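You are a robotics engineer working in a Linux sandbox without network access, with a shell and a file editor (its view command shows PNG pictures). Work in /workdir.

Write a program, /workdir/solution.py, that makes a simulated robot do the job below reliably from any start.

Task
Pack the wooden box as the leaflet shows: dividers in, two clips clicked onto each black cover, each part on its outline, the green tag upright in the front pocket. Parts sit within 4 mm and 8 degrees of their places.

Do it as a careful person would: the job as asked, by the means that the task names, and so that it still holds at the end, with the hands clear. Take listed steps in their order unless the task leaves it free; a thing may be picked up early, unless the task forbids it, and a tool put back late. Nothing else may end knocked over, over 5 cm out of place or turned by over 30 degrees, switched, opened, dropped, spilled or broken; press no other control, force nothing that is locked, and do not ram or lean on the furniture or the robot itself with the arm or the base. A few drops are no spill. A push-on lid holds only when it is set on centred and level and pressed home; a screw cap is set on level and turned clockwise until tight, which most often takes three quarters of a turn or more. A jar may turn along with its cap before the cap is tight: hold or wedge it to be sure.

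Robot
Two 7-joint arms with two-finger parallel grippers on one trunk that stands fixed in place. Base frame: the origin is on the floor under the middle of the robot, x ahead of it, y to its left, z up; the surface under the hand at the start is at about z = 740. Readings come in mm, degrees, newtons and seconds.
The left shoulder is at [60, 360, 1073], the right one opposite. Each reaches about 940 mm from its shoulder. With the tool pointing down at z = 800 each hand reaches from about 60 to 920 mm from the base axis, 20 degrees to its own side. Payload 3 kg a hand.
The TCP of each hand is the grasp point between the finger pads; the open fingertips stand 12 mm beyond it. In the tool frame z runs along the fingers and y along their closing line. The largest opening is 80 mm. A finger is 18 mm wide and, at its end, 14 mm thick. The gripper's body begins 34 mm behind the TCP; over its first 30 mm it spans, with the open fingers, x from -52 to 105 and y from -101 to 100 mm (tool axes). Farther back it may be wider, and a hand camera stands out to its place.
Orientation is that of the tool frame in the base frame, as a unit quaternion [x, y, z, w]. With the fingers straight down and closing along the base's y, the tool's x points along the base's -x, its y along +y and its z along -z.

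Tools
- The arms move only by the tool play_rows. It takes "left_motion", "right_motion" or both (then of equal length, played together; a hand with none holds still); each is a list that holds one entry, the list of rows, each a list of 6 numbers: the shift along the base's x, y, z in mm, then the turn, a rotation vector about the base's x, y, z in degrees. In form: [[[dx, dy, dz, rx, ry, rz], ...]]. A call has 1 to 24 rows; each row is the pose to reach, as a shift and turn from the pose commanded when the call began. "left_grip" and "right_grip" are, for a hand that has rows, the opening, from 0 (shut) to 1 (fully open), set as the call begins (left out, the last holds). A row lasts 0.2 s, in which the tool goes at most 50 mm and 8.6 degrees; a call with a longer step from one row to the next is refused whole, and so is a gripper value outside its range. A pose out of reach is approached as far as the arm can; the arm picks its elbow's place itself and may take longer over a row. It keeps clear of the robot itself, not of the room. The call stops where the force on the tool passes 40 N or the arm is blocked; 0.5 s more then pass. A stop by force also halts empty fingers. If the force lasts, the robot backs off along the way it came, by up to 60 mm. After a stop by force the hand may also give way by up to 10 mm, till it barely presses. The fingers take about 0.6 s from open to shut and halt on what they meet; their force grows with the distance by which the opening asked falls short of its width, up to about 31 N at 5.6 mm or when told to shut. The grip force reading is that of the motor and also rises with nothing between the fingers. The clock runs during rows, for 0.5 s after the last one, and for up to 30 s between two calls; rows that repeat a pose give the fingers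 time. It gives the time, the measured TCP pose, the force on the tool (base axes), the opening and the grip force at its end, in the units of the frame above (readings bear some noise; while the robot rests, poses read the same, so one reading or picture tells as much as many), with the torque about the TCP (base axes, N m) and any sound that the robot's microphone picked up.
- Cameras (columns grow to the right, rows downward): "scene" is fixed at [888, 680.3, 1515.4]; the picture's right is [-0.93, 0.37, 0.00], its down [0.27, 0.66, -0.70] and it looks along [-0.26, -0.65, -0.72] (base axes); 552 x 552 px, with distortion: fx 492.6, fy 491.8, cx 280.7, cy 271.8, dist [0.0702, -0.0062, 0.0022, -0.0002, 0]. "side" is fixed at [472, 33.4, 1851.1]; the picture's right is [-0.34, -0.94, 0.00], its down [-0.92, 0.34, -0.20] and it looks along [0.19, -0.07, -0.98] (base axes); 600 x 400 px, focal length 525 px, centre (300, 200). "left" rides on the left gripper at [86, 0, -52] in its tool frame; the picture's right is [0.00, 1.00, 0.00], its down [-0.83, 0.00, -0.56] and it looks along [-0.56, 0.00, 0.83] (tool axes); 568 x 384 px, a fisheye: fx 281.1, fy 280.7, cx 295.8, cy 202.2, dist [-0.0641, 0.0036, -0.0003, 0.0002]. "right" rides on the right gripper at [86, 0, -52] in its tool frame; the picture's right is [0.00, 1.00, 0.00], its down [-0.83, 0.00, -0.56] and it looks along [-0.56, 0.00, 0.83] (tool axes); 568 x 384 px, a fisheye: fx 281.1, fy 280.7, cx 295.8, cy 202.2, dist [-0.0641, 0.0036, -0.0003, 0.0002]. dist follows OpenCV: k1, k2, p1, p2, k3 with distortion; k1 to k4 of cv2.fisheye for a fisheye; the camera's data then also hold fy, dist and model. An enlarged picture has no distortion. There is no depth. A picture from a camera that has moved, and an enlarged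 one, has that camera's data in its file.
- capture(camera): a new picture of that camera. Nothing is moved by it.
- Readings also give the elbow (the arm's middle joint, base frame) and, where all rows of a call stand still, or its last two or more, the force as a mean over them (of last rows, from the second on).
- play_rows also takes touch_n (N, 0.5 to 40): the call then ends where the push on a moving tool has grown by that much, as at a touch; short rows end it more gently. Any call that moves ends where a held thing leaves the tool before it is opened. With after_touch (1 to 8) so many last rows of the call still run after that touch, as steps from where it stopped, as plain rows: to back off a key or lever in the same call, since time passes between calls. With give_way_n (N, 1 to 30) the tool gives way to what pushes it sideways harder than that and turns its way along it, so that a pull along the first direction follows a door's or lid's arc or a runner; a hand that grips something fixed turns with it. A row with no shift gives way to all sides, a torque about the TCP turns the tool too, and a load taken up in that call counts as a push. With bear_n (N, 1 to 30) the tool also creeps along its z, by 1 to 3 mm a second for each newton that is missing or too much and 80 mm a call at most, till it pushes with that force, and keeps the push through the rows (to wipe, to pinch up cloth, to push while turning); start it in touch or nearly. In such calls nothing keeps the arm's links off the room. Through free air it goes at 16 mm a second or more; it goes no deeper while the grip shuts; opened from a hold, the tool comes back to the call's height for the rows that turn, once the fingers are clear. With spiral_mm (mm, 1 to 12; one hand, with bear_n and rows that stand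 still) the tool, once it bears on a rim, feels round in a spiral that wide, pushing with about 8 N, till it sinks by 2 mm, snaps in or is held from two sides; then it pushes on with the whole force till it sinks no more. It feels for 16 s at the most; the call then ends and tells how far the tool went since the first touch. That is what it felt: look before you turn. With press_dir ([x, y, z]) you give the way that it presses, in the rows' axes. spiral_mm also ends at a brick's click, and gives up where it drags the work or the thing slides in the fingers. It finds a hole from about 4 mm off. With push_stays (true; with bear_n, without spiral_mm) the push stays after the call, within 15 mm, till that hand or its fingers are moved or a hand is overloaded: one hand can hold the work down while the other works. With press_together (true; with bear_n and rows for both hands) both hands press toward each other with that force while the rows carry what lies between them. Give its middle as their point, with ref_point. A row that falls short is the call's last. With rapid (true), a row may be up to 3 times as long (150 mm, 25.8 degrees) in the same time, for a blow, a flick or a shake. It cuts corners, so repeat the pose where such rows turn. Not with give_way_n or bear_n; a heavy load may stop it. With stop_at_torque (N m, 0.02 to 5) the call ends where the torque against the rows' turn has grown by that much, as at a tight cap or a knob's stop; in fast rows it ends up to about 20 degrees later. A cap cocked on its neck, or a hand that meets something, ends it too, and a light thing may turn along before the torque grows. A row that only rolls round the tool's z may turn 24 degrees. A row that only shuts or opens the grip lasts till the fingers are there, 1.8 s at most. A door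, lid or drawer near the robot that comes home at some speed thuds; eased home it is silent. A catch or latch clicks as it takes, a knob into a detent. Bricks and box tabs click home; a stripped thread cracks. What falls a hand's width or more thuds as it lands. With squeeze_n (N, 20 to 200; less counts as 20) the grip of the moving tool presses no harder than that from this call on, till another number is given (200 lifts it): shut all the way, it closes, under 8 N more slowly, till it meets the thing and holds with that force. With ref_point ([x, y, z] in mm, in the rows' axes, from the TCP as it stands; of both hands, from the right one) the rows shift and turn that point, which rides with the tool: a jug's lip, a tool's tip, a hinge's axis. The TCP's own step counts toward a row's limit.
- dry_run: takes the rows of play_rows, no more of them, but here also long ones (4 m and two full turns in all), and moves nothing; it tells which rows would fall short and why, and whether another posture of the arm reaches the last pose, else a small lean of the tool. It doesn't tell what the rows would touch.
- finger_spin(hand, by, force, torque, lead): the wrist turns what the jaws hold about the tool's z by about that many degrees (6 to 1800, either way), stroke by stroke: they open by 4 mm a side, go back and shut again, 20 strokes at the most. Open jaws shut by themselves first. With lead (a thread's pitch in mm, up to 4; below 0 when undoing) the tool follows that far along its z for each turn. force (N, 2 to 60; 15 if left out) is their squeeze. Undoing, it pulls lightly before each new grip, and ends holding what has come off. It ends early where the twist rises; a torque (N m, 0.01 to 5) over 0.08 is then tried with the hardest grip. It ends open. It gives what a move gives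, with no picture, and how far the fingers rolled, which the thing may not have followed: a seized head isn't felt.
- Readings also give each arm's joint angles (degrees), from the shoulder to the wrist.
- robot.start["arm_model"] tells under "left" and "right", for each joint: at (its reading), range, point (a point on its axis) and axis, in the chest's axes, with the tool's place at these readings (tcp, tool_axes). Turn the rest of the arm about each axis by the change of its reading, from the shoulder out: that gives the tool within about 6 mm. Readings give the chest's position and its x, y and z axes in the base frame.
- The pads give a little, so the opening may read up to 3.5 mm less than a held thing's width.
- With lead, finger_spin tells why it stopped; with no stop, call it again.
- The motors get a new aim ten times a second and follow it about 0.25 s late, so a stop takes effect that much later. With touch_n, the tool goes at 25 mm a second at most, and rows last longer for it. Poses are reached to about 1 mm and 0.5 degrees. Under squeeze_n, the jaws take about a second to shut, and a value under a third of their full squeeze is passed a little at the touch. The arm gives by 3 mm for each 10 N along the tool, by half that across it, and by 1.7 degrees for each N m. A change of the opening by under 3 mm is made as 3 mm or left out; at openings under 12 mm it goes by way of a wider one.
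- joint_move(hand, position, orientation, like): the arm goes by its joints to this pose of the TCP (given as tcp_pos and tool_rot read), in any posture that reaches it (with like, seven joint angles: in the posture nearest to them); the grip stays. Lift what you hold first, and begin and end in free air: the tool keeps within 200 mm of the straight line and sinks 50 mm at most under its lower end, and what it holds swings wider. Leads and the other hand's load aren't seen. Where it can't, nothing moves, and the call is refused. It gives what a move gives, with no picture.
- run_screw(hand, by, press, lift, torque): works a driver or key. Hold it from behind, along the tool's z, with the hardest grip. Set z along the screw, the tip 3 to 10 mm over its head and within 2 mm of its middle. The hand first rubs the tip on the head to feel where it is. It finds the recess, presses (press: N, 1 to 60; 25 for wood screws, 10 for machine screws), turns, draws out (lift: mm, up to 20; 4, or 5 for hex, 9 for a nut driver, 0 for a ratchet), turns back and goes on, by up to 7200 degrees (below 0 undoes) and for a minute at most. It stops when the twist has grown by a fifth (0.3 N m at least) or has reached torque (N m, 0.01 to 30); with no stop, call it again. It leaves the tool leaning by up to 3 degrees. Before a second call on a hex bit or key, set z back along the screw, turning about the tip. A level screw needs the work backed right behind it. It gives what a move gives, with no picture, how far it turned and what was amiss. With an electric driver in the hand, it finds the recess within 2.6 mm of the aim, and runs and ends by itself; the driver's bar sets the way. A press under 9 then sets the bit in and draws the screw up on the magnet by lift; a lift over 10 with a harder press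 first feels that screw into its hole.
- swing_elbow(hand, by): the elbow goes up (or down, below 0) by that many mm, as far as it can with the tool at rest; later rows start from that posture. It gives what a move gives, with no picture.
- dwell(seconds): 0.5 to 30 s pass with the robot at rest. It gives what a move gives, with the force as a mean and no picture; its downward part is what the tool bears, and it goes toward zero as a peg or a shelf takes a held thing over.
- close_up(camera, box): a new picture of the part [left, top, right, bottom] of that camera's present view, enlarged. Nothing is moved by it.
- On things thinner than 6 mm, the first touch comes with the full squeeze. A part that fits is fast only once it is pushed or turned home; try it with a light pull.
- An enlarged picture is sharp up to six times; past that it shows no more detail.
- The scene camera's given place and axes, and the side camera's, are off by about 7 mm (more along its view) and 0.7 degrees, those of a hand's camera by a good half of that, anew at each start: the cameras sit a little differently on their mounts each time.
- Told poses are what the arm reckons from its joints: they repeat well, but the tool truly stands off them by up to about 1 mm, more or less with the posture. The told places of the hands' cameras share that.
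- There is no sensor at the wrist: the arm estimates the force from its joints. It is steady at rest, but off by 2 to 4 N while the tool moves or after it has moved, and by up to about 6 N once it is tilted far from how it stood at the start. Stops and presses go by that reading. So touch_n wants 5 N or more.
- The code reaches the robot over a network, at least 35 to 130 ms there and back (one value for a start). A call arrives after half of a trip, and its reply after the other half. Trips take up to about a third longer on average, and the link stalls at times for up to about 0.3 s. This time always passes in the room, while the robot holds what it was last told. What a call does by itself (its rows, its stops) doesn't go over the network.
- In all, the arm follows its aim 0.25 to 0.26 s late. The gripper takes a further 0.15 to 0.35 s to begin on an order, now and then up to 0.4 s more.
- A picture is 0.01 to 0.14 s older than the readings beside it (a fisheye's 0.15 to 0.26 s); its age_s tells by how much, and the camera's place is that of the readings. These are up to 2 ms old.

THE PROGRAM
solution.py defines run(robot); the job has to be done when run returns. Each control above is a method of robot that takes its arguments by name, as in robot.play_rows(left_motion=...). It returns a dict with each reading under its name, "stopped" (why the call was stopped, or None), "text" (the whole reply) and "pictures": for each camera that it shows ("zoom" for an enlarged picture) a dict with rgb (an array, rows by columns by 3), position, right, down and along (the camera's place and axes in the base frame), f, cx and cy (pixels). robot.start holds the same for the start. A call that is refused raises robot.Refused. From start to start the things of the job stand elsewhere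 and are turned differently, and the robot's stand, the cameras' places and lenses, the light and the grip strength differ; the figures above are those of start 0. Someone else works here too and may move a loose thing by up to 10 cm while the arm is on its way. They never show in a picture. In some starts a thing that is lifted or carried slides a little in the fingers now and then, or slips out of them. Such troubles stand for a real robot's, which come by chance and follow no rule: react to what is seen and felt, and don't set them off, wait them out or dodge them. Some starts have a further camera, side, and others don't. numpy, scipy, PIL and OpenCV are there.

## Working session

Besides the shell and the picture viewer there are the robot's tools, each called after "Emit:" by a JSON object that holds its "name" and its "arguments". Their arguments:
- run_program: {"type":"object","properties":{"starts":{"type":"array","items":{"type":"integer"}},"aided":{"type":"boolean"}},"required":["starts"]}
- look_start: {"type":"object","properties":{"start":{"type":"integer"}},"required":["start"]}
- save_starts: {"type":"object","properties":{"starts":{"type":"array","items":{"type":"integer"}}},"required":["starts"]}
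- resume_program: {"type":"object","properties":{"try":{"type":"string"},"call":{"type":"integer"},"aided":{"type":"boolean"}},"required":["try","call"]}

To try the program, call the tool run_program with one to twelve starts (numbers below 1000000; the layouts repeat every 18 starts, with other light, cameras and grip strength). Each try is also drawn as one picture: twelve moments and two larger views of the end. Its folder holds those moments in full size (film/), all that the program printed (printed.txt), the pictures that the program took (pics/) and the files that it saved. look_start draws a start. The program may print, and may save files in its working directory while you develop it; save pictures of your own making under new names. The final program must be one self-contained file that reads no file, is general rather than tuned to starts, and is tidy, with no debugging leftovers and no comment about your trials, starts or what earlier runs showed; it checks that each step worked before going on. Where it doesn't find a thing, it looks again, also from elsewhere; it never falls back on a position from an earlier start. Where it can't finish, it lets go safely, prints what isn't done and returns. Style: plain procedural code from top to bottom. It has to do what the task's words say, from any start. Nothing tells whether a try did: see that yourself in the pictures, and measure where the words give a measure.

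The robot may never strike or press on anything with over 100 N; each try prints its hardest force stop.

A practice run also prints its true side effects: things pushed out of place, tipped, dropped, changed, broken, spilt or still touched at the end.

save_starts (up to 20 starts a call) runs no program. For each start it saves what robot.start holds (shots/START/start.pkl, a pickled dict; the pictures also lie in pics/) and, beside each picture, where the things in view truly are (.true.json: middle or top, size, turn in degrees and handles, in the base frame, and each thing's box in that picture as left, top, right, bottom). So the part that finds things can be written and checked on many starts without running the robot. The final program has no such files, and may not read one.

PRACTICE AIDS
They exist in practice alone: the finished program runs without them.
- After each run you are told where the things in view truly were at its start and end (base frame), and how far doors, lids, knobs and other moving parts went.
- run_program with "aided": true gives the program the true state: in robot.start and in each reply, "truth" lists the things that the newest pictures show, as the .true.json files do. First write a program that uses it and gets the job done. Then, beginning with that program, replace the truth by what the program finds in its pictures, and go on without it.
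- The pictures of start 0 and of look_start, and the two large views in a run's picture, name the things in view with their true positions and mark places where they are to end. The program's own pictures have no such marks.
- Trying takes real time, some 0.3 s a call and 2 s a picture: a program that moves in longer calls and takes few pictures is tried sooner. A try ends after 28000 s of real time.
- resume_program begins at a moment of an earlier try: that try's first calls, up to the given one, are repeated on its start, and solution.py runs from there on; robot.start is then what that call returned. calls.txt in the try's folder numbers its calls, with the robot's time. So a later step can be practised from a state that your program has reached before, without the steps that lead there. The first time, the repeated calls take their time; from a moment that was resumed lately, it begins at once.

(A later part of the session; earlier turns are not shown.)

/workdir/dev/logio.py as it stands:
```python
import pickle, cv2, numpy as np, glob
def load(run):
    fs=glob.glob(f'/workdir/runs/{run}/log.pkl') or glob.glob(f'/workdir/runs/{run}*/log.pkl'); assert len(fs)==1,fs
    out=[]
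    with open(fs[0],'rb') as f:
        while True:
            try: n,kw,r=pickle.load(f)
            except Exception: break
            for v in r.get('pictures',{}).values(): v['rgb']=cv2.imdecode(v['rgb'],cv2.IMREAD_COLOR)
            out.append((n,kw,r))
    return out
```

```bash
cd /workdir && cat dev/build.py && cat dev/h.py dev/ed.py dev/nt.sh dev/lg.py dev/mont.py && ls runs
```

```text
import glob,sys,re,ast
src=''.join(open(f).read() for f in sorted(glob.glob('/workdir/src/*.py')))
if len(sys.argv)>1 and sys.argv[1]=='final':
    tree=ast.parse(src); lines=src.split('\n'); drop=set()
    for n in ast.walk(tree):
        if isinstance(n,ast.If) and not n.orelse and all(isinstance(b,ast.Expr) and isinstance(b.value,ast.Call) and getattr(b.value.func,'id','')=='note' for b in n.body): drop|=set(range(n.lineno-1,n.end_lineno))
        if isinstance(n,ast.Expr) and isinstance(n.value,ast.Call) and getattr(n.value.func,'id','')=='note': drop|=set(range(n.lineno-1,n.end_lineno))
    src='\n'.join(l for i,l in enumerate(lines) if i not in drop)
else:
    src+=open('/workdir/dev/rec.py').read()+open('/workdir/dev/devtail.py').read()
    if len(sys.argv)>2:
        d='/workdir/runs/'+sys.argv[1]; src=src.replace('_RESUME=None','_RESUME=%r'%((d+'/state%04d.pkl'%int(sys.argv[2]),d+'/lens.pkl'),))
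ast.parse(src); open('/workdir/solution.py','w').write(src); print(len(src.split('\n')),'lines')
import sys,glob,time
sys.path.insert(0,'/workdir/dev')
from logio import load
import numpy as np
np.set_printoptions(precision=2,suppress=True,linewidth=200)
for f in sorted(glob.glob('/workdir/src/*.py')): exec(compile(open(f).read(),f,'exec'))
def init(L):
    st=L[0][2]
    S.clear()
    S.update(read=st,aim={},heard='',box=None,things=[],holders=[],rack=[],carried=None,held=dict.fromkeys(SIDE),lens={h:st['pictures'][h] for h in SIDE},shoulder={h:np.array(st['arm_model'][h]['point'][0])+st['chest position'] for h in SIDE})
    S['told mount']={h:np.linalg.inv(tool_pose(h))@told_camera(st['pictures'][h]) for h in SIDE}
    S['mount']={h:m.copy() for h,m in S['told mount'].items()}
def views(run):
    L=load(run); init(L); V=[]
    for i,(n,kw,r) in enumerate(L):
        if 'left_tcp_pos' in r: S['read']=r
        if n in('capture','close_up') and kw['camera'] in SIDE:
            v=view_of(kw['camera'],r['pictures']['zoom' if n=='close_up' else kw['camera']]); v['call']=i; v['kw']=kw; v['truth']=r.get('truth'); v['width']=width(kw['camera']); V.append(v)
    return L,V
def truth(run):
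    import json
    s=int(run.split('start')[1])%18; T={}
    for f in glob.glob(f'/workdir/shots/{s}/pics/*.true.json'):
        for t in json.load(open(f))['things']: T[(t['name'],tuple(t['centre']))]=t
    return list(T.values())
def save(ims,cols,size=None,name='m'):
    ims=[np.clip(i,0,255).astype(np.uint8) for i in ims]
    ims=[np.dstack([i]*3) if i.ndim==2 else i for i in ims]
    if size: ims=[cv2.resize(i,(size,int(i.shape[0]*size/i.shape[1])),interpolation=cv2.INTER_AREA) for i in ims]
    h=max(i.shape[0] for i in ims); w=max(i.shape[1] for i in ims)
    W=np.zeros((h*((len(ims)+cols-1)//cols),w*cols,3),np.uint8)
    for k,i in enumerate(ims): W[h*(k//cols):h*(k//cols)+i.shape[0],w*(k%cols):w*(k%cols)+i.shape[1]]=i
    cv2.imwrite(f'/workdir/dev/{name}.png',W[...,::-1])
RUNS=['012_start%d'%s for s in(1,2,3,4,5,6,8,11,14,16)]

def draw(view,kind,pose,im=None,col=(255,0,0),k=1):
    if im is None: im=cv2.resize(view['rgb'],None,fx=k,fy=k,interpolation=cv2.INTER_CUBIC)
    e=edges_of(kind,pose,eye(view)); P=placed(pose,e[:,:3]); P=P[sees(view,P)]
    for u in project(view,P): cv2.circle(im,tuple(np.rint(((u+0.5)*k-0.5)*16).astype(int).tolist()),12,col,-1,cv2.LINE_AA,4)
    return im
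def crop(view,im,p,span,k=1,size=300):
    u=project(view,p)*k; r=view['f']*span/2/np.linalg.norm(eye(view)-p)*k
    M=np.array([[2*r/size,0,u[0]-r],[0,2*r/size,u[1]-r]])
    return cv2.warpAffine(im,M,(size,size),flags=cv2.INTER_LINEAR|cv2.WARP_INVERSE_MAP)
NAMES={'wooden set box':'box','long divider':'long','short divider':'short','green lot tag':'tag','black trim cover':'cover','grey pull cup':'cup','silver switch bezel':'bezel','white cover clip':'clip'}
def tpose(t):
    k=NAMES.get(t['name'])
    if k=='box': return pose_at([*t['centre'][:2],750],t['yaw'])@pose_at([0,4.5,0])
    return pose_at([*t['centre'][:2],t['foot_top_z'][0]],t['yaw'])
def six(P): return np.r_[P[:3,3],Rotation.from_matrix(P[:3,:3]).as_rotvec(degrees=True)]
def plot(curves,w=1400,h=380,step=1):
    im=np.full((h,w,3),255,np.uint8); X=np.concatenate([c[0] for c in curves]); Y=np.concatenate([c[1] for c in curves])
    fx=lambda x:(x-X.min())/(np.ptp(X))*(w-40)+20; fy=lambda y:h-25-(y-Y.min())/np.ptp(Y)*(h-35)
    for t in np.arange(np.ceil(X.min()),X.max(),step):
        cv2.line(im,(int(fx(t)),0),(int(fx(t)),h-20),(220,220,220)); cv2.putText(im,'%g'%t,(int(fx(t))-8,h-5),0,0.35,(0,0,0))
    cols=[(200,0,0),(0,150,0),(0,0,220),(200,120,0),(150,0,150),(0,150,150),(0,0,0)]
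    for k,(x,y) in enumerate(curves): cv2.polylines(im,[np.c_[fx(x),fy(y)].astype(np.int32)],False,cols[k%7],1,cv2.LINE_AA)
    return im
import pickle
note=lambda *a,**k:None
def fits(run,kinds=None):
    L=load(run); init(L); out=[]; f=open(f'/workdir/runs/{run}/fits.pkl','rb')
    while True:
        try: d=pickle.load(f)
        except EOFError: break
        if kinds and d['kind'] not in kinds: continue
        n,kw,r=L[d['n']]
        if n not in('capture','close_up'): continue
        pic=r['pictures']['zoom' if n=='close_up' else kw['camera']]
        d['view']=dict(pic,hand=d['hand'],tool=d['tool'],blocks=d['blocks'],colour=pic['rgb'].astype(np.float32)); d['run']=run; out.append(d)
    return out
def refit(d,pose=None,spread=None,search=True):
    S.update(d['S']); S['mount']=dict(S['mount']); S['carried']=dict(kind=d['kind']) if d['frame'] is not None else None
    return align(d['kind'],d['pose'] if pose is None else pose,[d['view']],d['spread'] if spread is None else spread,d['frame'],search=search)
def rect(d,pose,z,half=(30,56),pitch=0.2):
    S.update(d['S']); g=grid(-np.array(half),half,pitch); v=d['view']
    im=sample(v['colour'],project(v,placed(pose,np.dstack([g,np.full(g.shape[:2],z)]))))
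    im=np.ascontiguousarray((255*(im/255)**0.7).astype(np.uint8))
    e=edges_of(d['kind'],pose,eye(v)); e=e[np.abs(e[:,2]-z)<1.1]
    for u in (e[:,:2]+half)/pitch: cv2.circle(im,tuple(np.rint(u*16).astype(int).tolist()),14,(255,0,0),-1,cv2.LINE_AA,4)
    return im
def sub(f,a,b,n=1):
    f='/workdir/'+f; s=open(f).read(); assert a in s,(f,a); open(f,'w').write(s.replace(a,b) if n==0 else s.replace(a,b,n))
def between(f,a,b,new):
    f='/workdir/'+f; s=open(f).read(); i=s.index(a); j=len(s) if b is None else s.index(b,i+1); open(f,'w').write(s[:i]+new+s[j:])
#!/bin/bash
# nt.sh run lines
grep -v " press " /workdir/runs/$1/notes.txt | sed 's/stopped in row \([0-9]*\) ([a-z ]*): the force on the tool changed by as much.*tool got/touch r\1/; s/ \[[^][]*, [^][]*, [^][]*, [^][]*, [^][]*, [^][]*, [^][]*\]$//' | tail -${2:-20} | cut -c1-${3:-170}
import sys; sys.path.insert(0,'/workdir/dev')
from logio import load
import numpy as np
from scipy.spatial.transform import Rotation
np.set_printoptions(precision=1,suppress=True,linewidth=220)
L=load(sys.argv[1]); a,b=int(sys.argv[2]),int(sys.argv[3]); h=sys.argv[4]
for i in range(a,min(b+1,len(L))):
    n,kw,r=L[i]
    if h+'_tcp_pos' not in r: print(i,n,r.get('refused','')); continue
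    rows=kw.get(h+'_motion',[[[0]*6]])[0]
    e=Rotation.from_matrix(Rotation.from_quat(r[h+'_tool_rot']).as_matrix()@np.diag([-1.,1,-1])).as_euler('ZYX',degrees=True)
    print(i,'%.1f'%r['clock'],len(rows),np.array(rows[-1][:3]),{k[:7]:round(v,2) for k,v in kw.items() if 'motion' not in k and not isinstance(v,(str,list))} or '',np.array(r[h+'_tcp_pos']),e,'F',np.array(r[h+'_contact_force']),'w',r[h+'_width'],r.get('heard',''),(r['stopped'] or '')[:30])
import sys
from PIL import Image, ImageDraw
# usage: mont.py cols size rot files...
cols=int(sys.argv[1]); size=int(sys.argv[2]); rot=int(sys.argv[3]); fs=sys.argv[4:]
ims=[Image.open(f).convert('RGB').rotate(rot) for f in fs]
ims=[i.resize((size,int(i.height*size/i.width)),Image.LANCZOS) for i in ims]
h=max(i.height for i in ims)
W=Image.new('RGB',(size*cols,h*((len(ims)+cols-1)//cols)))
for k,i in enumerate(ims):
    ImageDraw.Draw(i).text((3,3),fs[k].split('/')[-1],fill=(255,255,0))
    W.paste(i,(size*(k%cols),h*(k//cols)))
W.save('/workdir/dev/m.png')
002_start0
003_start0
004_start0
005_start0
006_start0
006_start9
007_start6
008_start0
009_start0
010_start0
011_start0
012_start1
012_start11
012_start14
012_start16
012_start2
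012_start3
012_start4
012_start5
012_start6
012_start8
013_start11
014_start11
015_start108
015_start109
015_start110
015_start111
015_start112
015_start113
015_start114
015_start115
015_start116
015_start123
015_start124
015_start125
```

View /workdir/start0/pics/000_scene.png

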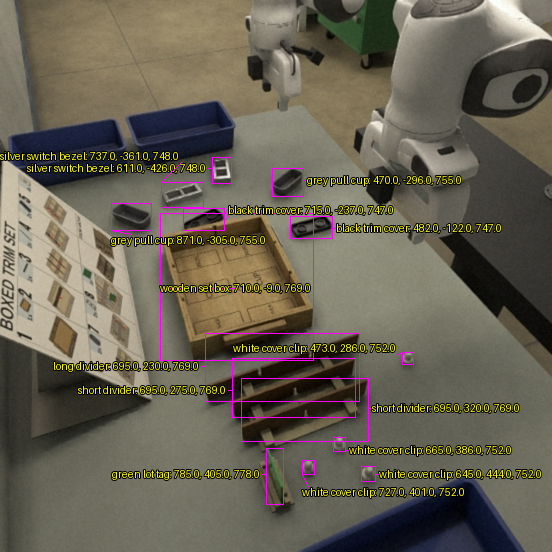

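```bash
cd /workdir && for s in 108 109 110; do echo "=== $s"; dev/nt.sh 015_start$s 200 150 | head -45; done; cat dev/devtail.py dev/rec.py
```

```text
=== 108
#36 calibrated right [-1.1 -1.5 7.0 -0.1 0.1 0.4] [714.5 -9.4 750.0] 87.08
#45 calibrated left [6.3 -4.2 -0.6 -0.2 -0.4 -0.3] [715.3 -8.2 750.0] 87.51
#45 things
#45 == job long left 0 0 0 [693.5 231.1] [715.3 -8.2] True 7.62
#48 measure long [1.1 0.2 0.1] 0.76 0.80 True
#52 take long left 1.10 3.00 1.20
#55 in hand long [1.4 -1.0 -5.7 -0.0 2.5 -0.3] 0.57 0.73 0.35
#56 box [-0.4 0.3 0.0] 0.85 0.61
#59 stop left touch r16 [717.1 -7.6 819.6] for [715.8 -8.1 795.9]
#60 stop left touch r7 [716.7 -8.2 819.4] for [716.1 -8.0 796.5]
#60 put long left 31.08 1.30
#63 in hand long [-0.3 -0.1 -0.0 0.1 -0.5 -0.0] 0.90 0.95 0.34
#64 box [0.7 -3.3 -0.2] 0.83 0.61
#69 stop left touch r16 [716.8 -10.4 818.1] for [717.1 -10.8 796.0]
#70 stop left touch r5 [716.5 -11.4 817.8] for [717.1 -10.7 794.7]
#70 put long left 29.53 3.20
#73 in hand long [-0.4 0.0 0.0 0.1 -0.7 -0.2] 0.88 0.88 0.33
#74 box [0.1 0.6 -0.0] 0.84 0.60
#79 stop left touch r15 [718.2 -11.3 819.4] for [718.3 -11.1 796.5]
#80 stop left touch r8 [718.2 -11.0 818.5] for [718.3 -11.1 796.2]
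#80 put long left 30.21 1.70
#83 in hand long [-0.4 -0.0 0.0 0.1 -0.6 -0.0] 0.90 0.85 0.32
#84 box [0.4 2.3 -0.1] 0.84 0.60
#89 stop left touch r15 [716.1 -7.8 817.9] for [715.9 -8.2 796.4]
#90 stop left touch r6 [716.2 -7.9 817.9] for [715.9 -8.1 795.0]
#90 put long left 29.59 2.30
#93 in hand long [-0.3 -0.0 0.0 0.0 -0.5 -0.0] 0.90 0.84 0.32
#94 box [0.0 0.1 0.0] 0.82 0.60
#99 stop left touch r17 [717.7 -10.5 818.0] for [718.0 -9.6 796.3]
#100 stop left touch r6 [717.7 -10.1 818.0] for [718.0 -9.7 794.8]
#100 put long left 29.68 2.10
#103 in hand long [-0.4 -0.1 0.0 0.1 -0.5 0.0] 0.84 0.88 0.31
#104 box [-0.3 0.6 0.0] 0.85 0.58
#108 stop left touch r16 [716.9 -6.3 817.9] for [717.3 -6.2 795.8]
#109 stop left touch r7 [716.9 -6.4 817.8] for [717.3 -6.2 794.5]
#109 put long left 29.47 2.80
=== 109
#36 calibrated right [0.3 4.9 -2.3 -0.2 0.1 0.2] [614.5 21.9 750.0] 151.62
#45 calibrated left [-2.0 -2.6 0.1 -0.5 0.2 -0.0] [614.4 22.2 750.0] 151.87
#45 things
#45 == job long left 0 0 0 [693.9 229.6] [614.4 22.2] True 6.60
#48 measure long [1.2 0.2 0.1] 0.93 0.78 True
#52 take long left 0.80 3.20 -0.70
#55 in hand long [0.1 -0.3 0.1 -0.0 0.1 -0.0] 0.97 0.98 0.40
#56 box [-0.1 -0.3 0.0] 0.90 0.58
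#63 put long left 0.58 2.20
#69 box [-0.3 0.2 -0.0] 0.86 0.68
#70 measure long [5.2 1.4 -0.0] 0.71 0.63 True
#70 CHECK long [3.9 3.7] -0.01
#70 == job short left 0 0 0 [694.7 319.6] [571.8 44.7] True 7.12
#73 measure short [0.2 0.5 0.2] 0.93 1.00 True
#77 take short left 0.60 3.20 0.00
#80 in hand short [2.3 -0.3 1.0 0.0 2.2 -0.2] 0.88 0.86 0.70
#81 box [0.3 0.5 0.1] 0.80 0.70
#87 put short left 2.06 3.80
#93 box [-0.5 -0.3 -0.1] 0.86 0.68
#94 measure short [-1.1 -2.6 0.1] 0.97 0.70 True
#94 CHECK short [-2.8 -0.3] 0.09
#94 == job short left 0 0 0 [693.1 274.2] [656.2 -0.5] True 6.64
#97 measure short [1.7 1.0 0.2] 0.95 1.00 True
#101 take short left 0.10 3.20 2.70
#104 in hand short [1.3 -0.2 -0.5 -0.1 -0.7 -0.0] 0.99 0.99 0.57
#105 box [0.1 -0.3 0.1] 0.80 0.66
#111 put short left 5.39 3.40
#114 in hand short [-1.4 -0.1 -0.5 0.1 -0.9 -0.0] 0.97 0.94 0.57
#115 box [-1.8 -2.1 -0.3] 0.81 0.64
#120 stop left touch r22 [668.3 22.6 810.6] for [668.0 22.2 802.0]
#121 stop left touch r6 [668.5 22.3 810.6] for [668.0 22.2 797.3]
#121 put short left 16.71 2.00
#124 in hand short [-4.8 0.1 -3.6 0.0 -7.1 -0.1] 0.80 0.92 0.43
#125 box [-0.1 0.1 0.0] 0.80 0.59
#130 stop left touch r23 [671.0 22.4 810.8] for [670.8 21.2 802.3]
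#131 stop left touch r7 [670.2 21.6 810.9] for [670.8 21.2 797.5]
#131 put short left 16.61 0.50
#134 in hand short [-6.3 0.0 -5.2 -0.2 -7.5 0.1] 0.89 0.98 0.46
#135 box [0.4 -0.8 -0.2] 0.79 0.50
#141 put short left 6.16 5.80
#144 in hand short [0.2 0.1 0.0 0.0 -0.1 -0.1] 0.86 0.87 0.43
#145 box [-1.6 0.7 0.0] 0.84 0.43
#150 stop left touch r22 [667.4 21.8 812.1] for [667.1 22.0 802.9]
#151 stop left touch r7 [667.6 22.0 811.8] for [667.1 22.1 798.2]
#151 put short left 17.37 -0.20
=== 110
#36 calibrated right [-6.5 -3.0 0.3 0.1 0.1 -0.1] [655.1 51.5 750.0] 175.41
#46 calibrated left [-0.9 -1.7 3.7 -0.3 -0.2 0.1] [655.8 52.5 750.0] 175.81
#46 things
#46 == job long left 0 0 0 [693.3 229.9] [655.8 52.5] True 6.69
#49 measure long [0.9 0.6 0.1] 0.92 0.78 True
#53 take long left 0.40 3.20 0.70
#56 in hand long [0.0 -0.2 0.1 -0.0 0.1 -0.1] 0.95 0.97 0.35
#57 box [-0.1 0.2 0.0] 0.88 0.60
#64 put long left 0.35 -0.90
#70 box [0.2 -0.3 0.0] 0.87 0.69
#71 measure long [3.4 -0.2 -0.3] 0.79 0.81 True
#71 CHECK long [-3.4 -0.0] -0.26
#71 == job short left 0 0 0 [675.7 315.3] [703.8 49.0] True 8.00
#74 measure short [-4.3 5.2 -0.2] 0.61 1.00 True
#76 measure short [0.2 -0.0 0.1] 0.60 1.00 True
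#80 take short left 0.10 3.20 0.90
#83 in hand short [0.2 -0.7 0.2 0.7 0.5 -0.3] 0.79 0.82 0.67
#84 box [-0.2 0.0 -0.0] 0.81 0.71
#89 stop left touch r23 [706.4 79.2 810.7] for [706.0 79.1 802.4]
#90 stop left touch r7 [706.6 78.7 810.8] for [705.9 79.2 797.7]
#90 put short left 16.84 2.20
#93 in hand short [1.4 0.1 -0.7 -0.0 -1.5 0.1] 0.89 0.78 0.64
#94 box [0.0 -0.0 -0.0] 0.80 0.71
#99 stop left touch r23 [706.4 76.4 811.0] for [706.5 75.7 802.7]
#100 stop left touch r7 [706.7 76.3 811.0] for [706.5 75.6 798.0]
#100 put short left 17.00 1.30
#103 in hand short [-0.8 -0.4 0.8 0.6 -1.4 -0.1] 0.77 0.86 0.53
#104 box [-0.1 0.0 0.0] 0.81 0.71
#109 stop left touch r22 [707.5 76.5 811.2] for [707.7 75.8 802.6]
#110 stop left touch r6 [707.3 76.0 811.3] for [707.8 75.8 799.8]
#110 put short left 15.73 2.20
#113 in hand short [2.5 -0.9 0.0 1.3 0.5 -0.3] 0.63 0.57 0.54
#114 box [0.3 0.1 0.0] 0.82 0.66
#119 stop left touch r23 [705.3 74.0 811.5] for [705.3 74.4 803.3]
#120 stop left touch r6 [705.1 74.4 811.4] for [705.2 74.3 798.6]
#120 put short left 16.11 0.30
#123 in hand short [-1.7 1.4 -0.3 -1.9 -0.8 0.6] 0.69 0.50 0.53
#124 box [-0.2 -0.3 -0.0] 0.82 0.68
#129 stop left touch r23 [705.9 74.1 811.6] for [705.7 73.9 802.6]
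#130 stop left touch r7 [705.9 74.3 811.5] for [705.8 74.0 797.8]
#130 put short left 16.13 1.10
#133 in hand short [-0.8 -0.8 -0.0 1.0 0.0 -0.4] 0.81 0.79 0.51
#134 box [-0.0 0.1 0.0] 0.81 0.70
#139 stop left touch r24 [706.7 77.4 810.6] for [706.2 77.8 803.3]
#140 stop left touch r7 [706.5 77.8 810.6] for [706.2 77.9 798.5]

# ---- dev only
_out=[None]; _RESUME=None
def note(*a,pic=None,quiet=False):
    def f(v):
        if isinstance(v,np.ndarray): return '['+' '.join('%.1f'%x for x in v.ravel())+']'
        if isinstance(v,(float,np.floating)): return '%.2f'%v
        return str(v)
    n=getattr(S.get('robot'),'n',0)
    line='#%d '%n+' '.join(f(v) for v in a)
    if _out[0] is None: _out[0]=open('notes.txt','w')
    _out[0].write(line+'\n'); _out[0].flush()
    if pic:
        view,kind,pose=pic; im=view['rgb'].copy(); e=edges_of(kind,pose,eye(view)); P=placed(pose,e[:,:3]); P=P[sees(view,P)]
        for u in project(view,P): cv2.circle(im,tuple(np.rint(u*16).astype(int).tolist()),14,(255,0,0),-1,cv2.LINE_AA,4)
        cv2.putText(im,line[:70],(2,26),0,0.45,(255,255,0)); cv2.imwrite('o%04d_%s.jpg'%(n,a[0].replace(' ','')),im[...,::-1])
def _snap():
    d={k:v for k,v in S.items() if k not in('robot','lens')}
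    d['read']={k:v for k,v in S['read'].items() if k!='pictures'}; d['room']=d['room'].astype(np.float16)
    _pickle.dump(d,open('state%04d.pkl'%S['robot'].n,'wb'))
_pack=pack
def pack(step):
    _snap(); return _pack(step)
_align=align
def align(kind,pose,views,spread,frame=None,mount_spread=np.zeros(6),search=True):
    r=_align(kind,pose,views,spread,frame,mount_spread,search)
    if len(views)==1 and views[0].get('n')==S['robot'].n and S.get('grey'):
        _pickle.dump(dict(n=S['robot'].n,kind=kind,pose=pose,spread=spread,frame=frame,out=r,blocks=views[0]['blocks'],tool=views[0]['tool'],hand=views[0]['hand'],
            S={k:S[k] for k in('box','mount','things','grey','held')}),_fits[0]); _fits[0].flush()
    return r
_view_of=view_of
def view_of(hand,picture): return dict(_view_of(hand,picture),n=S['robot'].n)
_run=run; _fits=[None]; _begin=begin; _survey=survey
def begin(robot):
    if not _RESUME: return _begin(robot)
    S.clear(); S.update(_pickle.load(open(_RESUME[0],'rb'))); S['room']=S['room'].astype(float); S['robot']=robot
    S['lens']=_pickle.load(open(_RESUME[1],'rb')); S['skip']=True
def survey(*a):
    if not S.pop('skip',None): return _survey(*a)
def run(robot):
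    _out[0]=None; _fits[0]=open('fits.pkl','wb')
    robot=Rec(robot)
    try: _run(robot)
    finally:
        _snap(); _pickle.dump(S['lens'],open('lens.pkl','wb'))
import pickle as _pickle
class Rec:
    """dev only: logs every call"""
    def __init__(s,robot):
        s._r=robot; s.start=robot.start; s.Refused=robot.Refused; s._f=open('log.pkl','wb'); s.n=0
        s._put('start',{},robot.start)
    def _put(s,name,kw,r):
        r=dict(r); r['pictures']={k:{**v,'rgb':cv2.imencode('.png',v['rgb'],[cv2.IMWRITE_PNG_COMPRESSION,1])[1]} for k,v in r.get('pictures',{}).items()}
        _pickle.dump((name,kw,r),s._f); s._f.flush()
    def __getattr__(s,name):
        def f(**kw):
            try: r=getattr(s._r,name)(**kw)
            except s.Refused as e:
                s._put(name,kw,{'refused':str(e)}); raise
            s.n+=1; s._put(name,kw,r); return r
        return f
```

```bash
cd /workdir && ls runs/015_start109 | head -50; python dev/mont.py 3 560 0 runs/015_start109/o0048*.jpg runs/015_start109/o0055*.jpg runs/015_start109/o0073*.jpg runs/015_start109/o0080*.jpg runs/015_start109/o0070*.jpg runs/015_start109/o0081*.jpg
```

```text
calls.txt
film
film.png
fits.pkl
lens.pkl
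log.pkl
notes.txt
o0048_measure.jpg
o0055_inhand.jpg
o0056_box.jpg
o0069_box.jpg
o0070_measure.jpg
o0073_measure.jpg
o0080_inhand.jpg
o0081_box.jpg
o0093_box.jpg
o0094_measure.jpg
o0097_measure.jpg
o0104_inhand.jpg
o0105_box.jpg
o0114_inhand.jpg
o0115_box.jpg
o0124_inhand.jpg
o0125_box.jpg
o0134_inhand.jpg
o0135_box.jpg
o0144_inhand.jpg
o0145_box.jpg
o0154_inhand.jpg
o0155_box.jpg
pics
printed.txt
solution.py
state0045.pkl
state0070.pkl
state0094.pkl
state0162.pkl
```

View /workdir/dev/m.png

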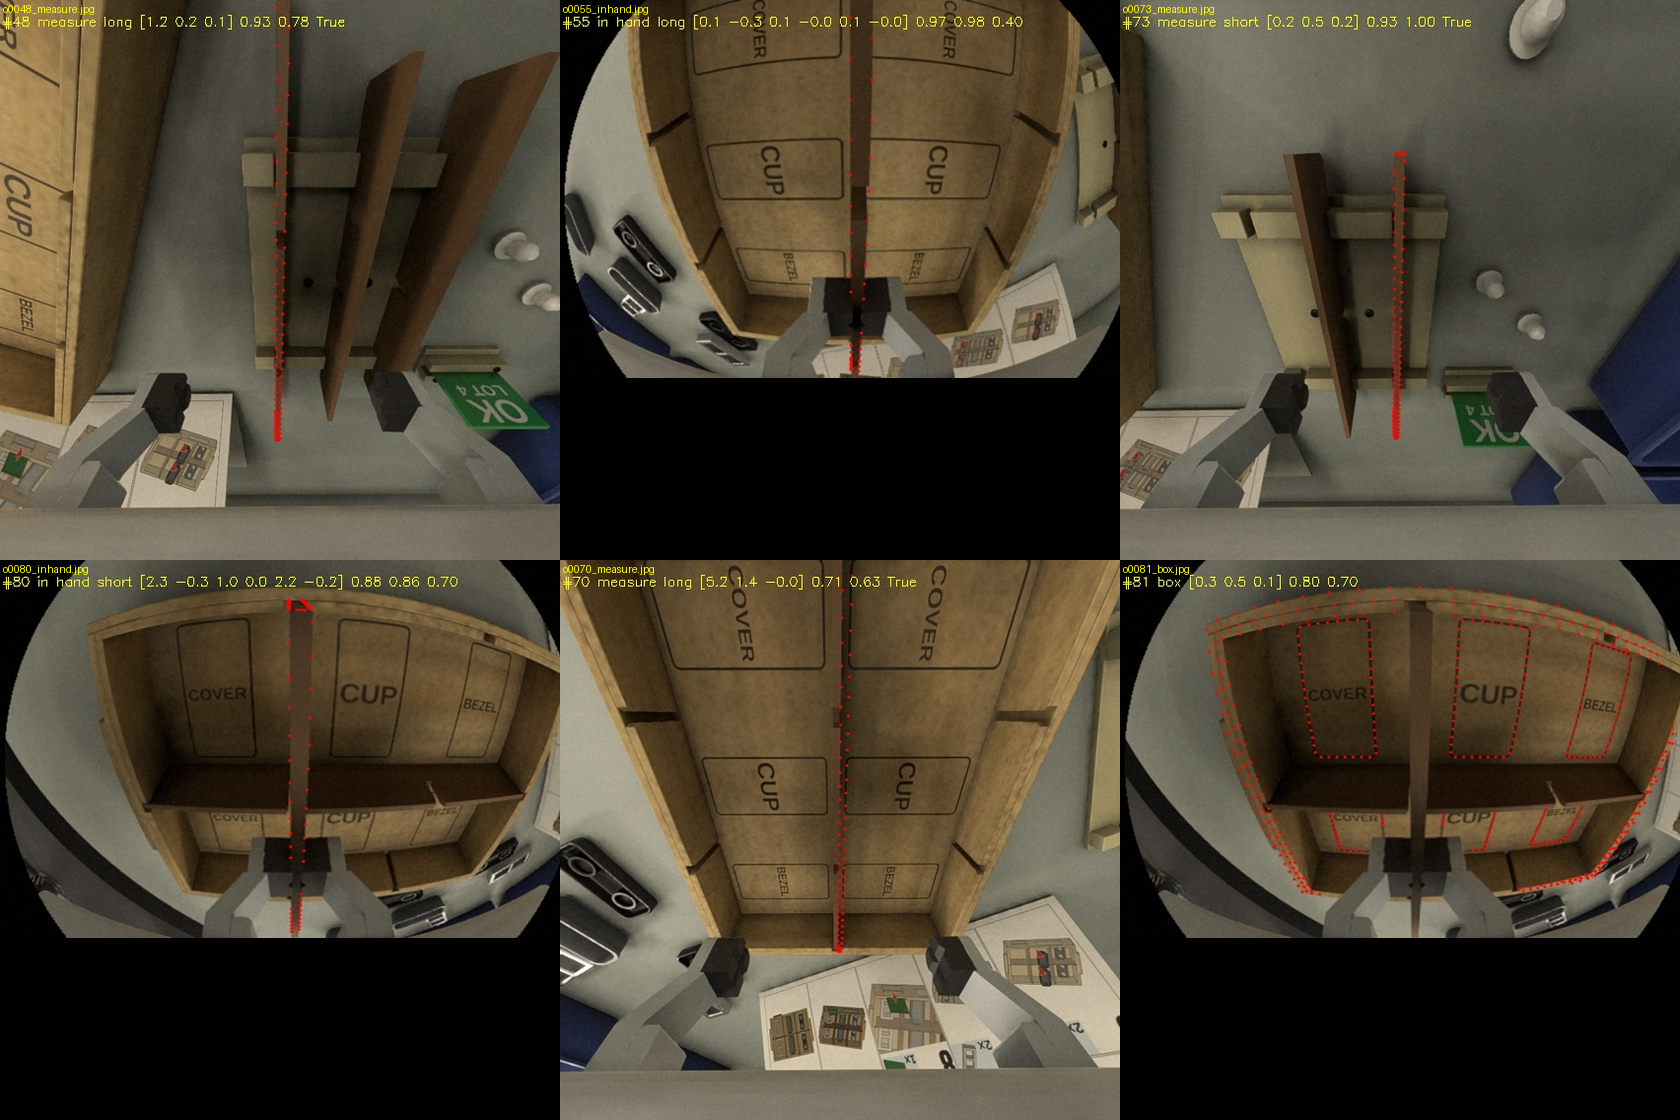

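```bash
cd /workdir && ls runs/015_start108/film; python dev/mont.py 3 560 0 runs/015_start108/o0048*.jpg runs/015_start108/o0055*.jpg runs/015_start108/o0063*.jpg runs/015_start108/film/$(ls runs/015_start108/film | sed -n 7p) runs/015_start108/film/$(ls runs/015_start108/film | sed -n 9p) runs/015_start108/film/$(ls runs/015_start108/film | sed -n 11p); python dev/lg.py 015_start108 48 63 left
```

```text
00_0s.png
01_14s.png
02_29s.png
03_41s.png
04_59s.png
05_72s.png
06_114s.png
07_128s.png
08_142s.png
09_160s.png
10_179s.png
11_195s.png
48 close_up 
49 106.5 1 [0. 0. 0.] {'left_gr': 0.38} [693.7 230.8 849.7] [ 0.1 -0.   0.2] F [-1.  -0.1  1.1] w 29.6  
50 108.3 6 [  1.1   0.2 -38. ]  [694.4 231.2 811.5] [ 0.1 -0.   0.2] F [-0.4  0.4  2. ] w 29.6  
51 111.4 12 [  0.2   0.1 -21.5] {'touch_n': 8} [695.3 230.9 791.1] [ 0.1 -0.   0.2] F [-0.8  1.   0.6] w 29.6  
52 112.6 1 [0. 0. 0.] {'left_gr': 0.0} [694.4 231.3 790.9] [ 0.1  0.2 -0.3] F [-0.1  0.   1.2] w 3.0  
53 114.4 6 [ 0.  0. 25.]  [694.8 231.2 815.4] [ 0.1  0.3 -0.3] F [ 0.7 -0.3  0. ] w 3.0  
54 118.9 19 [  20.5 -239.5   41.5]  [715.1  -7.8 857.1] [-92.3  -0.1   0.2] F [-0.7  0.4  0.3] w 3.0  
55 capture 
56 capture 
57 120.5 3 [  0.7   0.5 -14.7]  [716.2  -7.4 842.3] [-92.7  -2.5  -0. ] F [-1.3  0.2  0.9] w 3.0  
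58 121.5 2 [-0.2 -0.3  0. ]  [716.1  -7.5 842.5] [-92.7  -2.5  -0. ] F [-1.4  0.2  1. ] w 3.0  
59 125.5 24 [ -0.1  -0.2 -46.4] {'touch_n': 8} [717.1  -7.6 819.6] [-92.7  -3.2   0.3] F [-0.6  1.1  1.8] w 3.0  stopped in row 16 (left hand):
60 127.7 24 [ -1.   -0.4 -23.1] {'touch_n': 8} [716.7  -8.2 819.4] [-93.2  -3.    0.3] F [-1.4  0.7  1.3] w 3.0  stopped in row 7 (left hand): 
61 129.7 7 [-0.7  0.5 31.9]  [715.6  -7.8 851. ] [-92.7  -2.3  -0.3] F [ 0.8 -1.1 -0.9] w 3.0  
62 130.6 1 [0. 0. 0.]  [715.6  -7.9 851.1] [-92.7  -2.2  -0.4] F [ 0.8 -0.3 -1.1] w 3.0  
63 capture 
```

View /workdir/dev/m.png

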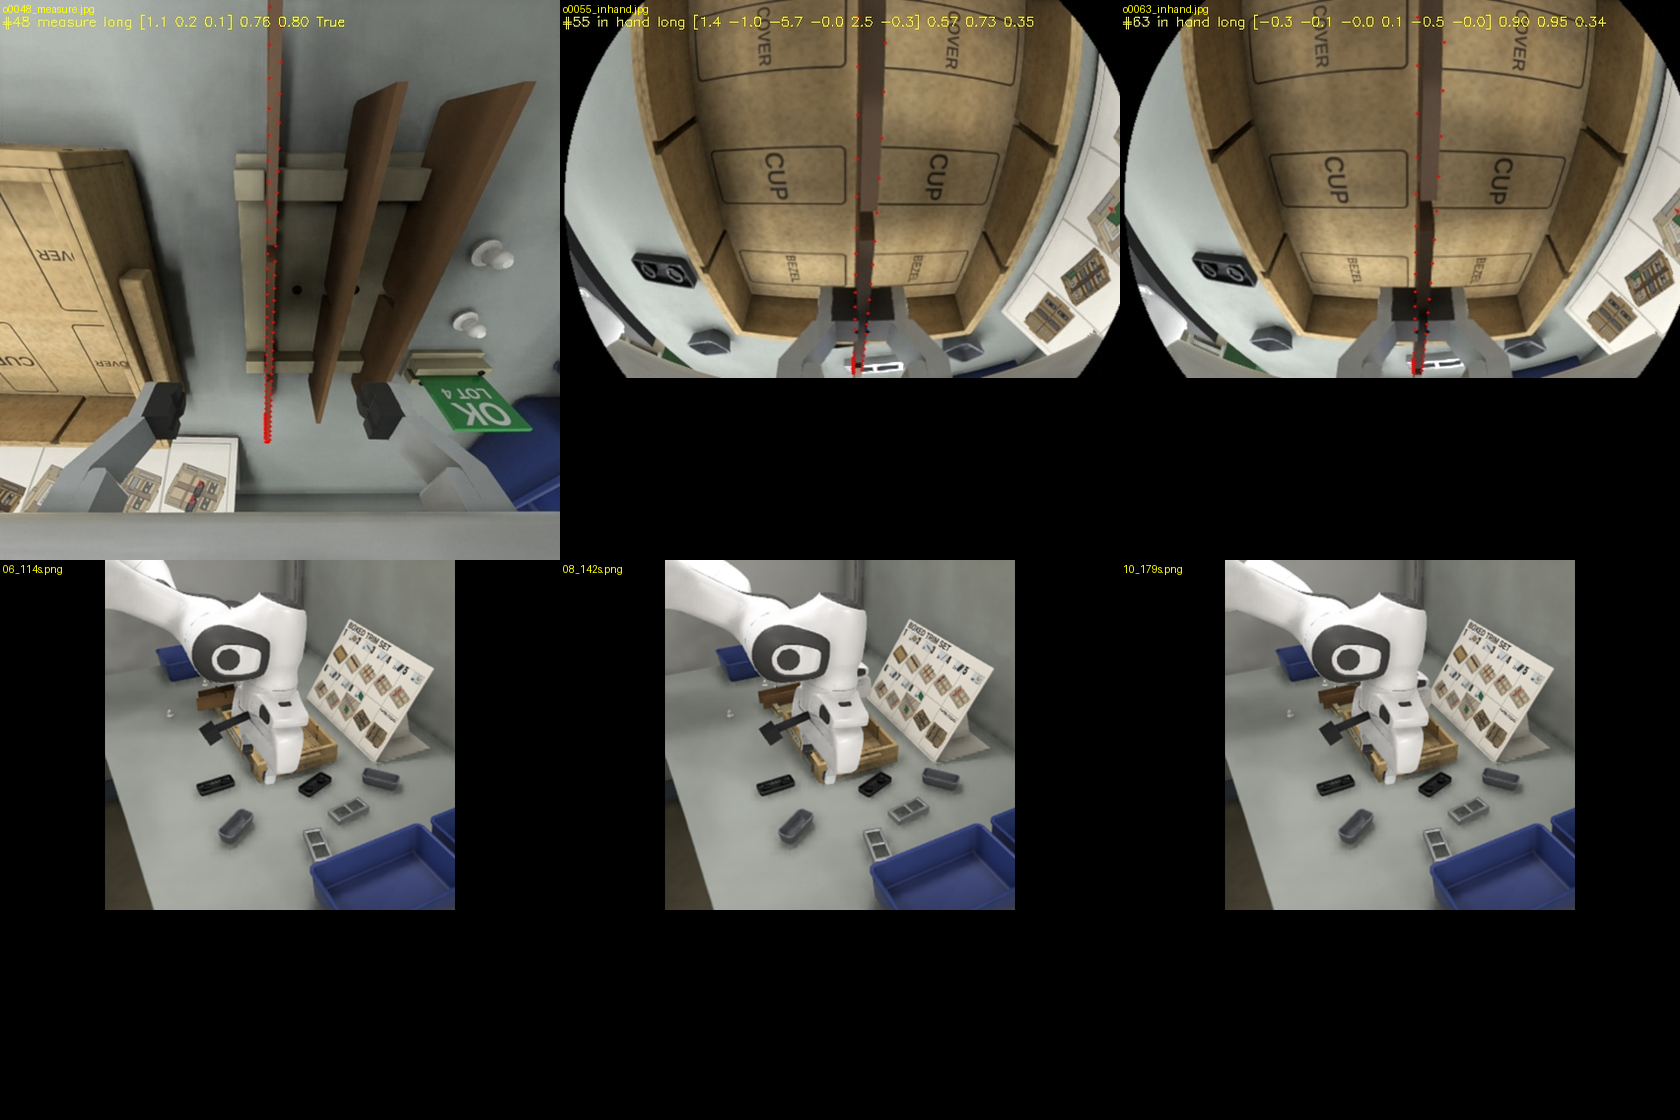

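```bash
cd /workdir && dev/nt.sh 015_start125 22 170; python dev/lg.py 015_start125 176 191 right; echo; dev/nt.sh 015_start111 8 170;  python dev/lg.py 015_start111 70 80 left; python - <<'E'
import sys; sys.path.insert(0,'dev')
from logio import load
L=load('015_start125'); print(L[190][2]['text'][:900])
L=load('015_start111'); print(L[-1][2]['text'][:900])
E
```

```text
#149 posture right [-40.5, 1.9, 54.0, 148.7, -2.9, 30.2, -71.6] [489.0 -254.3 890.0]
#150 box [-0.1 0.6 0.0] 0.77 0.74
#151 measure cover [-0.2 -1.3 0.2] 0.46 1.00 True
#151 CHECK cover [-0.2 -1.3] 0.21
#151 == job cover right 90 0 9 [604.8 -418.7] [491.8 -178.8] True 27.78
#154 measure cover [-0.9 -0.3 0.1] 0.61 1.00 True
#158 take cover right 0.29 14.10 -0.10
#161 in hand cover [-1.4 -1.1 1.2 7.7 -0.9 0.3] 0.56 0.56 0.61
#162 box [0.1 -0.4 -0.1] 0.68 0.28
#169 put cover right 0.75 0.80
#174 posture right [-34.9, 14.2, 59.5, 140.0, -21.5, 34.5, -46.1] [493.2 -144.0 890.0]
#175 box [-0.3 -0.1 0.2] 0.73 0.49
#176 measure cover [0.1 -0.2 0.1] 0.51 1.00 True
#176 CHECK cover [0.1 -0.2] 0.07
#176 == job clip right 0 0 0 [506.6 128.8] [486.1 -314.6] True 16.57
#179 measure clip [1.6 1.4 0.0] 0.83 1.00 True
#183 take clip right -0.70 11.00 1.10
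#186 in hand clip [-1.3 -0.5 -0.3 0.2 -0.0 0.0] 0.84 0.81 0.54
#187 box [-0.3 0.3 -0.0] 0.79 0.48
#188 measure cover [0.2 0.0 -0.1] 0.47 0.95 True
#189 socket [-0.0 0.1] 0.77 1.00
#190 stop right stopped in row 3 (right hand): the held thing left the tool; the commanded pose is now the measured one [484.9 -315.0 827.8] for [484.9 -315.0 828.1]
176 close_up 
177 312.6 1 [0. 0. 0.] {'right_g': 1.0} [ 492.4 -144.3  889.8] [87.9 -0.2  0.1] F [ 1.3 -1.1 -0.9] w 80.1  
178 316.8 18 [ 13.4 272.8 -68.5]  [506.7 128.7 821.3] [11.9  0.2 -0.1] F [ 1.7  0.8 -0.3] w 80.1  
179 close_up 
180 318.6 1 [0. 0. 0.] {'right_g': 0.35} [506.7 128.6 821.5] [11.9  0.2 -0.1] F [ 1.6  0.8 -0.1] w 27.7  
181 320.4 6 [  1.6   1.4 -37.5]  [508.5 129.8 784.6] [11.9  0.2 -0.1] F [ 2.1 -0.7 -1.3] w 27.7  
182 323.6 13 [ -0.3   0.4 -23.1] {'touch_n': 8} [507.2 130.1 760.8] [12.  -0.2 -0. ] F [ 1.1 -1.8  0.9] w 27.7  
183 324.7 1 [0. 0. 0.] {'right_g': 0.0} [507.2 130.1 760.8] [12.  -0.2 -0. ] F [ 1.1 -1.9  1.1] w 11.0  
184 325.9 3 [ 0.  0. 12.]  [507.8 129.8 773.5] [12.  -0.2 -0. ] F [ 2.7 -0.5 -1.7] w 11.0  
185 330.3 19 [   2.1 -407.1   70.5]  [ 509.8 -276.9  843.3] [58.2 -0.1  0.1] F [ 2.4  0.5 -0.6] w 11.0  
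186 close_up 
187 capture 
188 close_up 
189 close_up 
190 331.8 3 [-25.1 -38.5 -15.3]  [ 484.9 -315.   827.8] [58.2 -0.1  0.1] F [ 2.4  0.2 -2.7] w 0.0  stopped in row 3 (right hand):
191 332.6 1 [-0.   0.   0.3]  [ 484.8 -315.1  827.9] [58.2  0.   0.2] F [ 2.4  0.2 -2.8] w 0.0  

#65 put long left 0.21 2.30
#71 box [-0.7 -0.4 -0.1] 0.78 0.68
#72 measure long [0.1 -3.1 0.2] 0.68 0.62 True
#72 CHECK long [-3.1 -0.3] 0.20
#72 == job short left 0 0 0 [745.2 269.7] [726.2 -91.5] True 9.68
#75 measure short [-0.0 0.4 -0.1] 0.95 1.00 True
#79 take short left 0.00 3.40 -0.30
#80 stop left stopped in row 6 (left hand): the held thing left the tool; the commanded pose is now the measured one [715.3 270.4 814.1] for [715.3 269.3 815.5]
70 131.9 4 [ -1.2 -34.2  29.1]  [727.4 -77.3 889.4] [-93.4  -0.1  -0.1] F [-0.6  1.1 -0.9] w 79.8  
71 capture 
72 close_up 
73 133.0 1 [0. 0. 0.] {'left_gr': 1.0} [727.3 -77.3 889.3] [-93.4  -0.2   0. ] F [-0.8  1.1 -1.1] w 79.8  
74 137.2 18 [-12.4 347.8 -40. ]  [715.4 270.4 849.9] [ 0.  -0.2 -0.2] F [-0.9 -0.3  0.5] w 79.8  
75 close_up 
76 138.6 1 [0. 0. 0.] {'left_gr': 0.38} [715.3 270.3 849.8] [ 0.  -0.2 -0.2] F [-0.8 -0.3  0.6] w 30.5  
77 140.3 6 [ -0.    0.5 -38. ]  [715.1 271.1 811.5] [ 0.  -0.2 -0.2] F [-1.3  1.1 -0.4] w 30.5  
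78 143.3 12 [  0.1  -0.9 -21.5] {'touch_n': 8} [714.8 269.9 790. ] [0.  0.2 0. ] F [-0.7  1.1 -0.2] w 30.5  
79 144.4 1 [0. 0. 0.] {'left_gr': 0.0} [715.3 269.8 790.4] [0.  0.2 0. ] F [-0.5  0.3 -0.3] w 3.4  
80 145.9 6 [ 0.  0. 25.]  [715.3 270.4 814.1] [0.  0.2 0. ] F [-1.   0.8 -1.7] w 0.0  stopped in row 6 (left hand): 
clock: 331.8
left_tcp_pos: [469.8, 440.3, 1040.1]
left_tool_rot: [0.001, 0.996, 0.0, -0.087]
left_contact_force: [0.2, 0.4, -0.1]
left_torque: [0.07, 0.05, 0.06]
left_width: 80.1
left_gripper_force: 0.1
left_joint angles: [21.5, -17.2, -30.3, 137.7, -10.6, 67.7, -2.1]
left_elbow: [52.0, 408.0, 1396.1]
right_tcp_pos: [484.9, -315.0, 827.8]
right_tool_rot: [-0.486, 0.874, 0.001, 0.0]
right_contact_force: [2.4, 0.2, -2.7]
right_torque: [0.02, 0.34, -0.07]
right_width: 0.0
right_gripper_force: 29.3
right_joint angles: [-42.6, 14.4, 43.5, 149.8, -27.1, 21.8, -32.8]
right_elbow: [199.1, -410.9, 1364.0]
right joints allow a turn about the tool's z of: [170.0, -200.0]
chest position: [0.1, 0.1, 1072.8]
chest axes: [[1.0, 0.0, 0.0], [0.0, 1.0, -0.0001], [0.0, 0.0001, 1.0]]
stopped in row 3 (right hand): the held thing left the tool; the commanded pose is now the measured one
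clock: 145.9
left_tcp_pos: [715.3, 270.4, 814.1]
left_tool_rot: [0.0, 1.0, 0.0, -0.002]
left_contact_force: [-1.0, 0.8, -1.7]
left_torque: [0.12, -0.39, 0.05]
left_width: 0.0
left_gripper_force: 15.9
left_joint angles: [8.3, 39.6, -0.6, 100.6, 0.7, 39.9, 7.4]
left_elbow: [322.0, 322.0, 1264.2]
right_tcp_pos: [469.9, -440.1, 1039.9]
right_tool_rot: [0.001, 0.996, 0.0, -0.087]
right_contact_force: [1.1, 0.3, -0.3]
right_torque: [-0.04, 0.24, 0.06]
right_width: 80.1
right_gripper_force: 0.1
right_joint angles: [1.3, -15.0, -11.1, 137.8, -4.8, 66.9, -6.9]
right_elbow: [56.9, -376.1, 1398.9]
left joints allow a turn about the tool's z of: [250.0, -140.0]
chest position: [0.1, -0.0, 1073.1]
chest axes: [[1.0, 0.0, 0.0], [0.0, 1.0, 0.0], [0.0, 0.0, 1.0]]
stopped in row 6 (left hand): the held thing left the tool; the commanded pose is now the measured one
```

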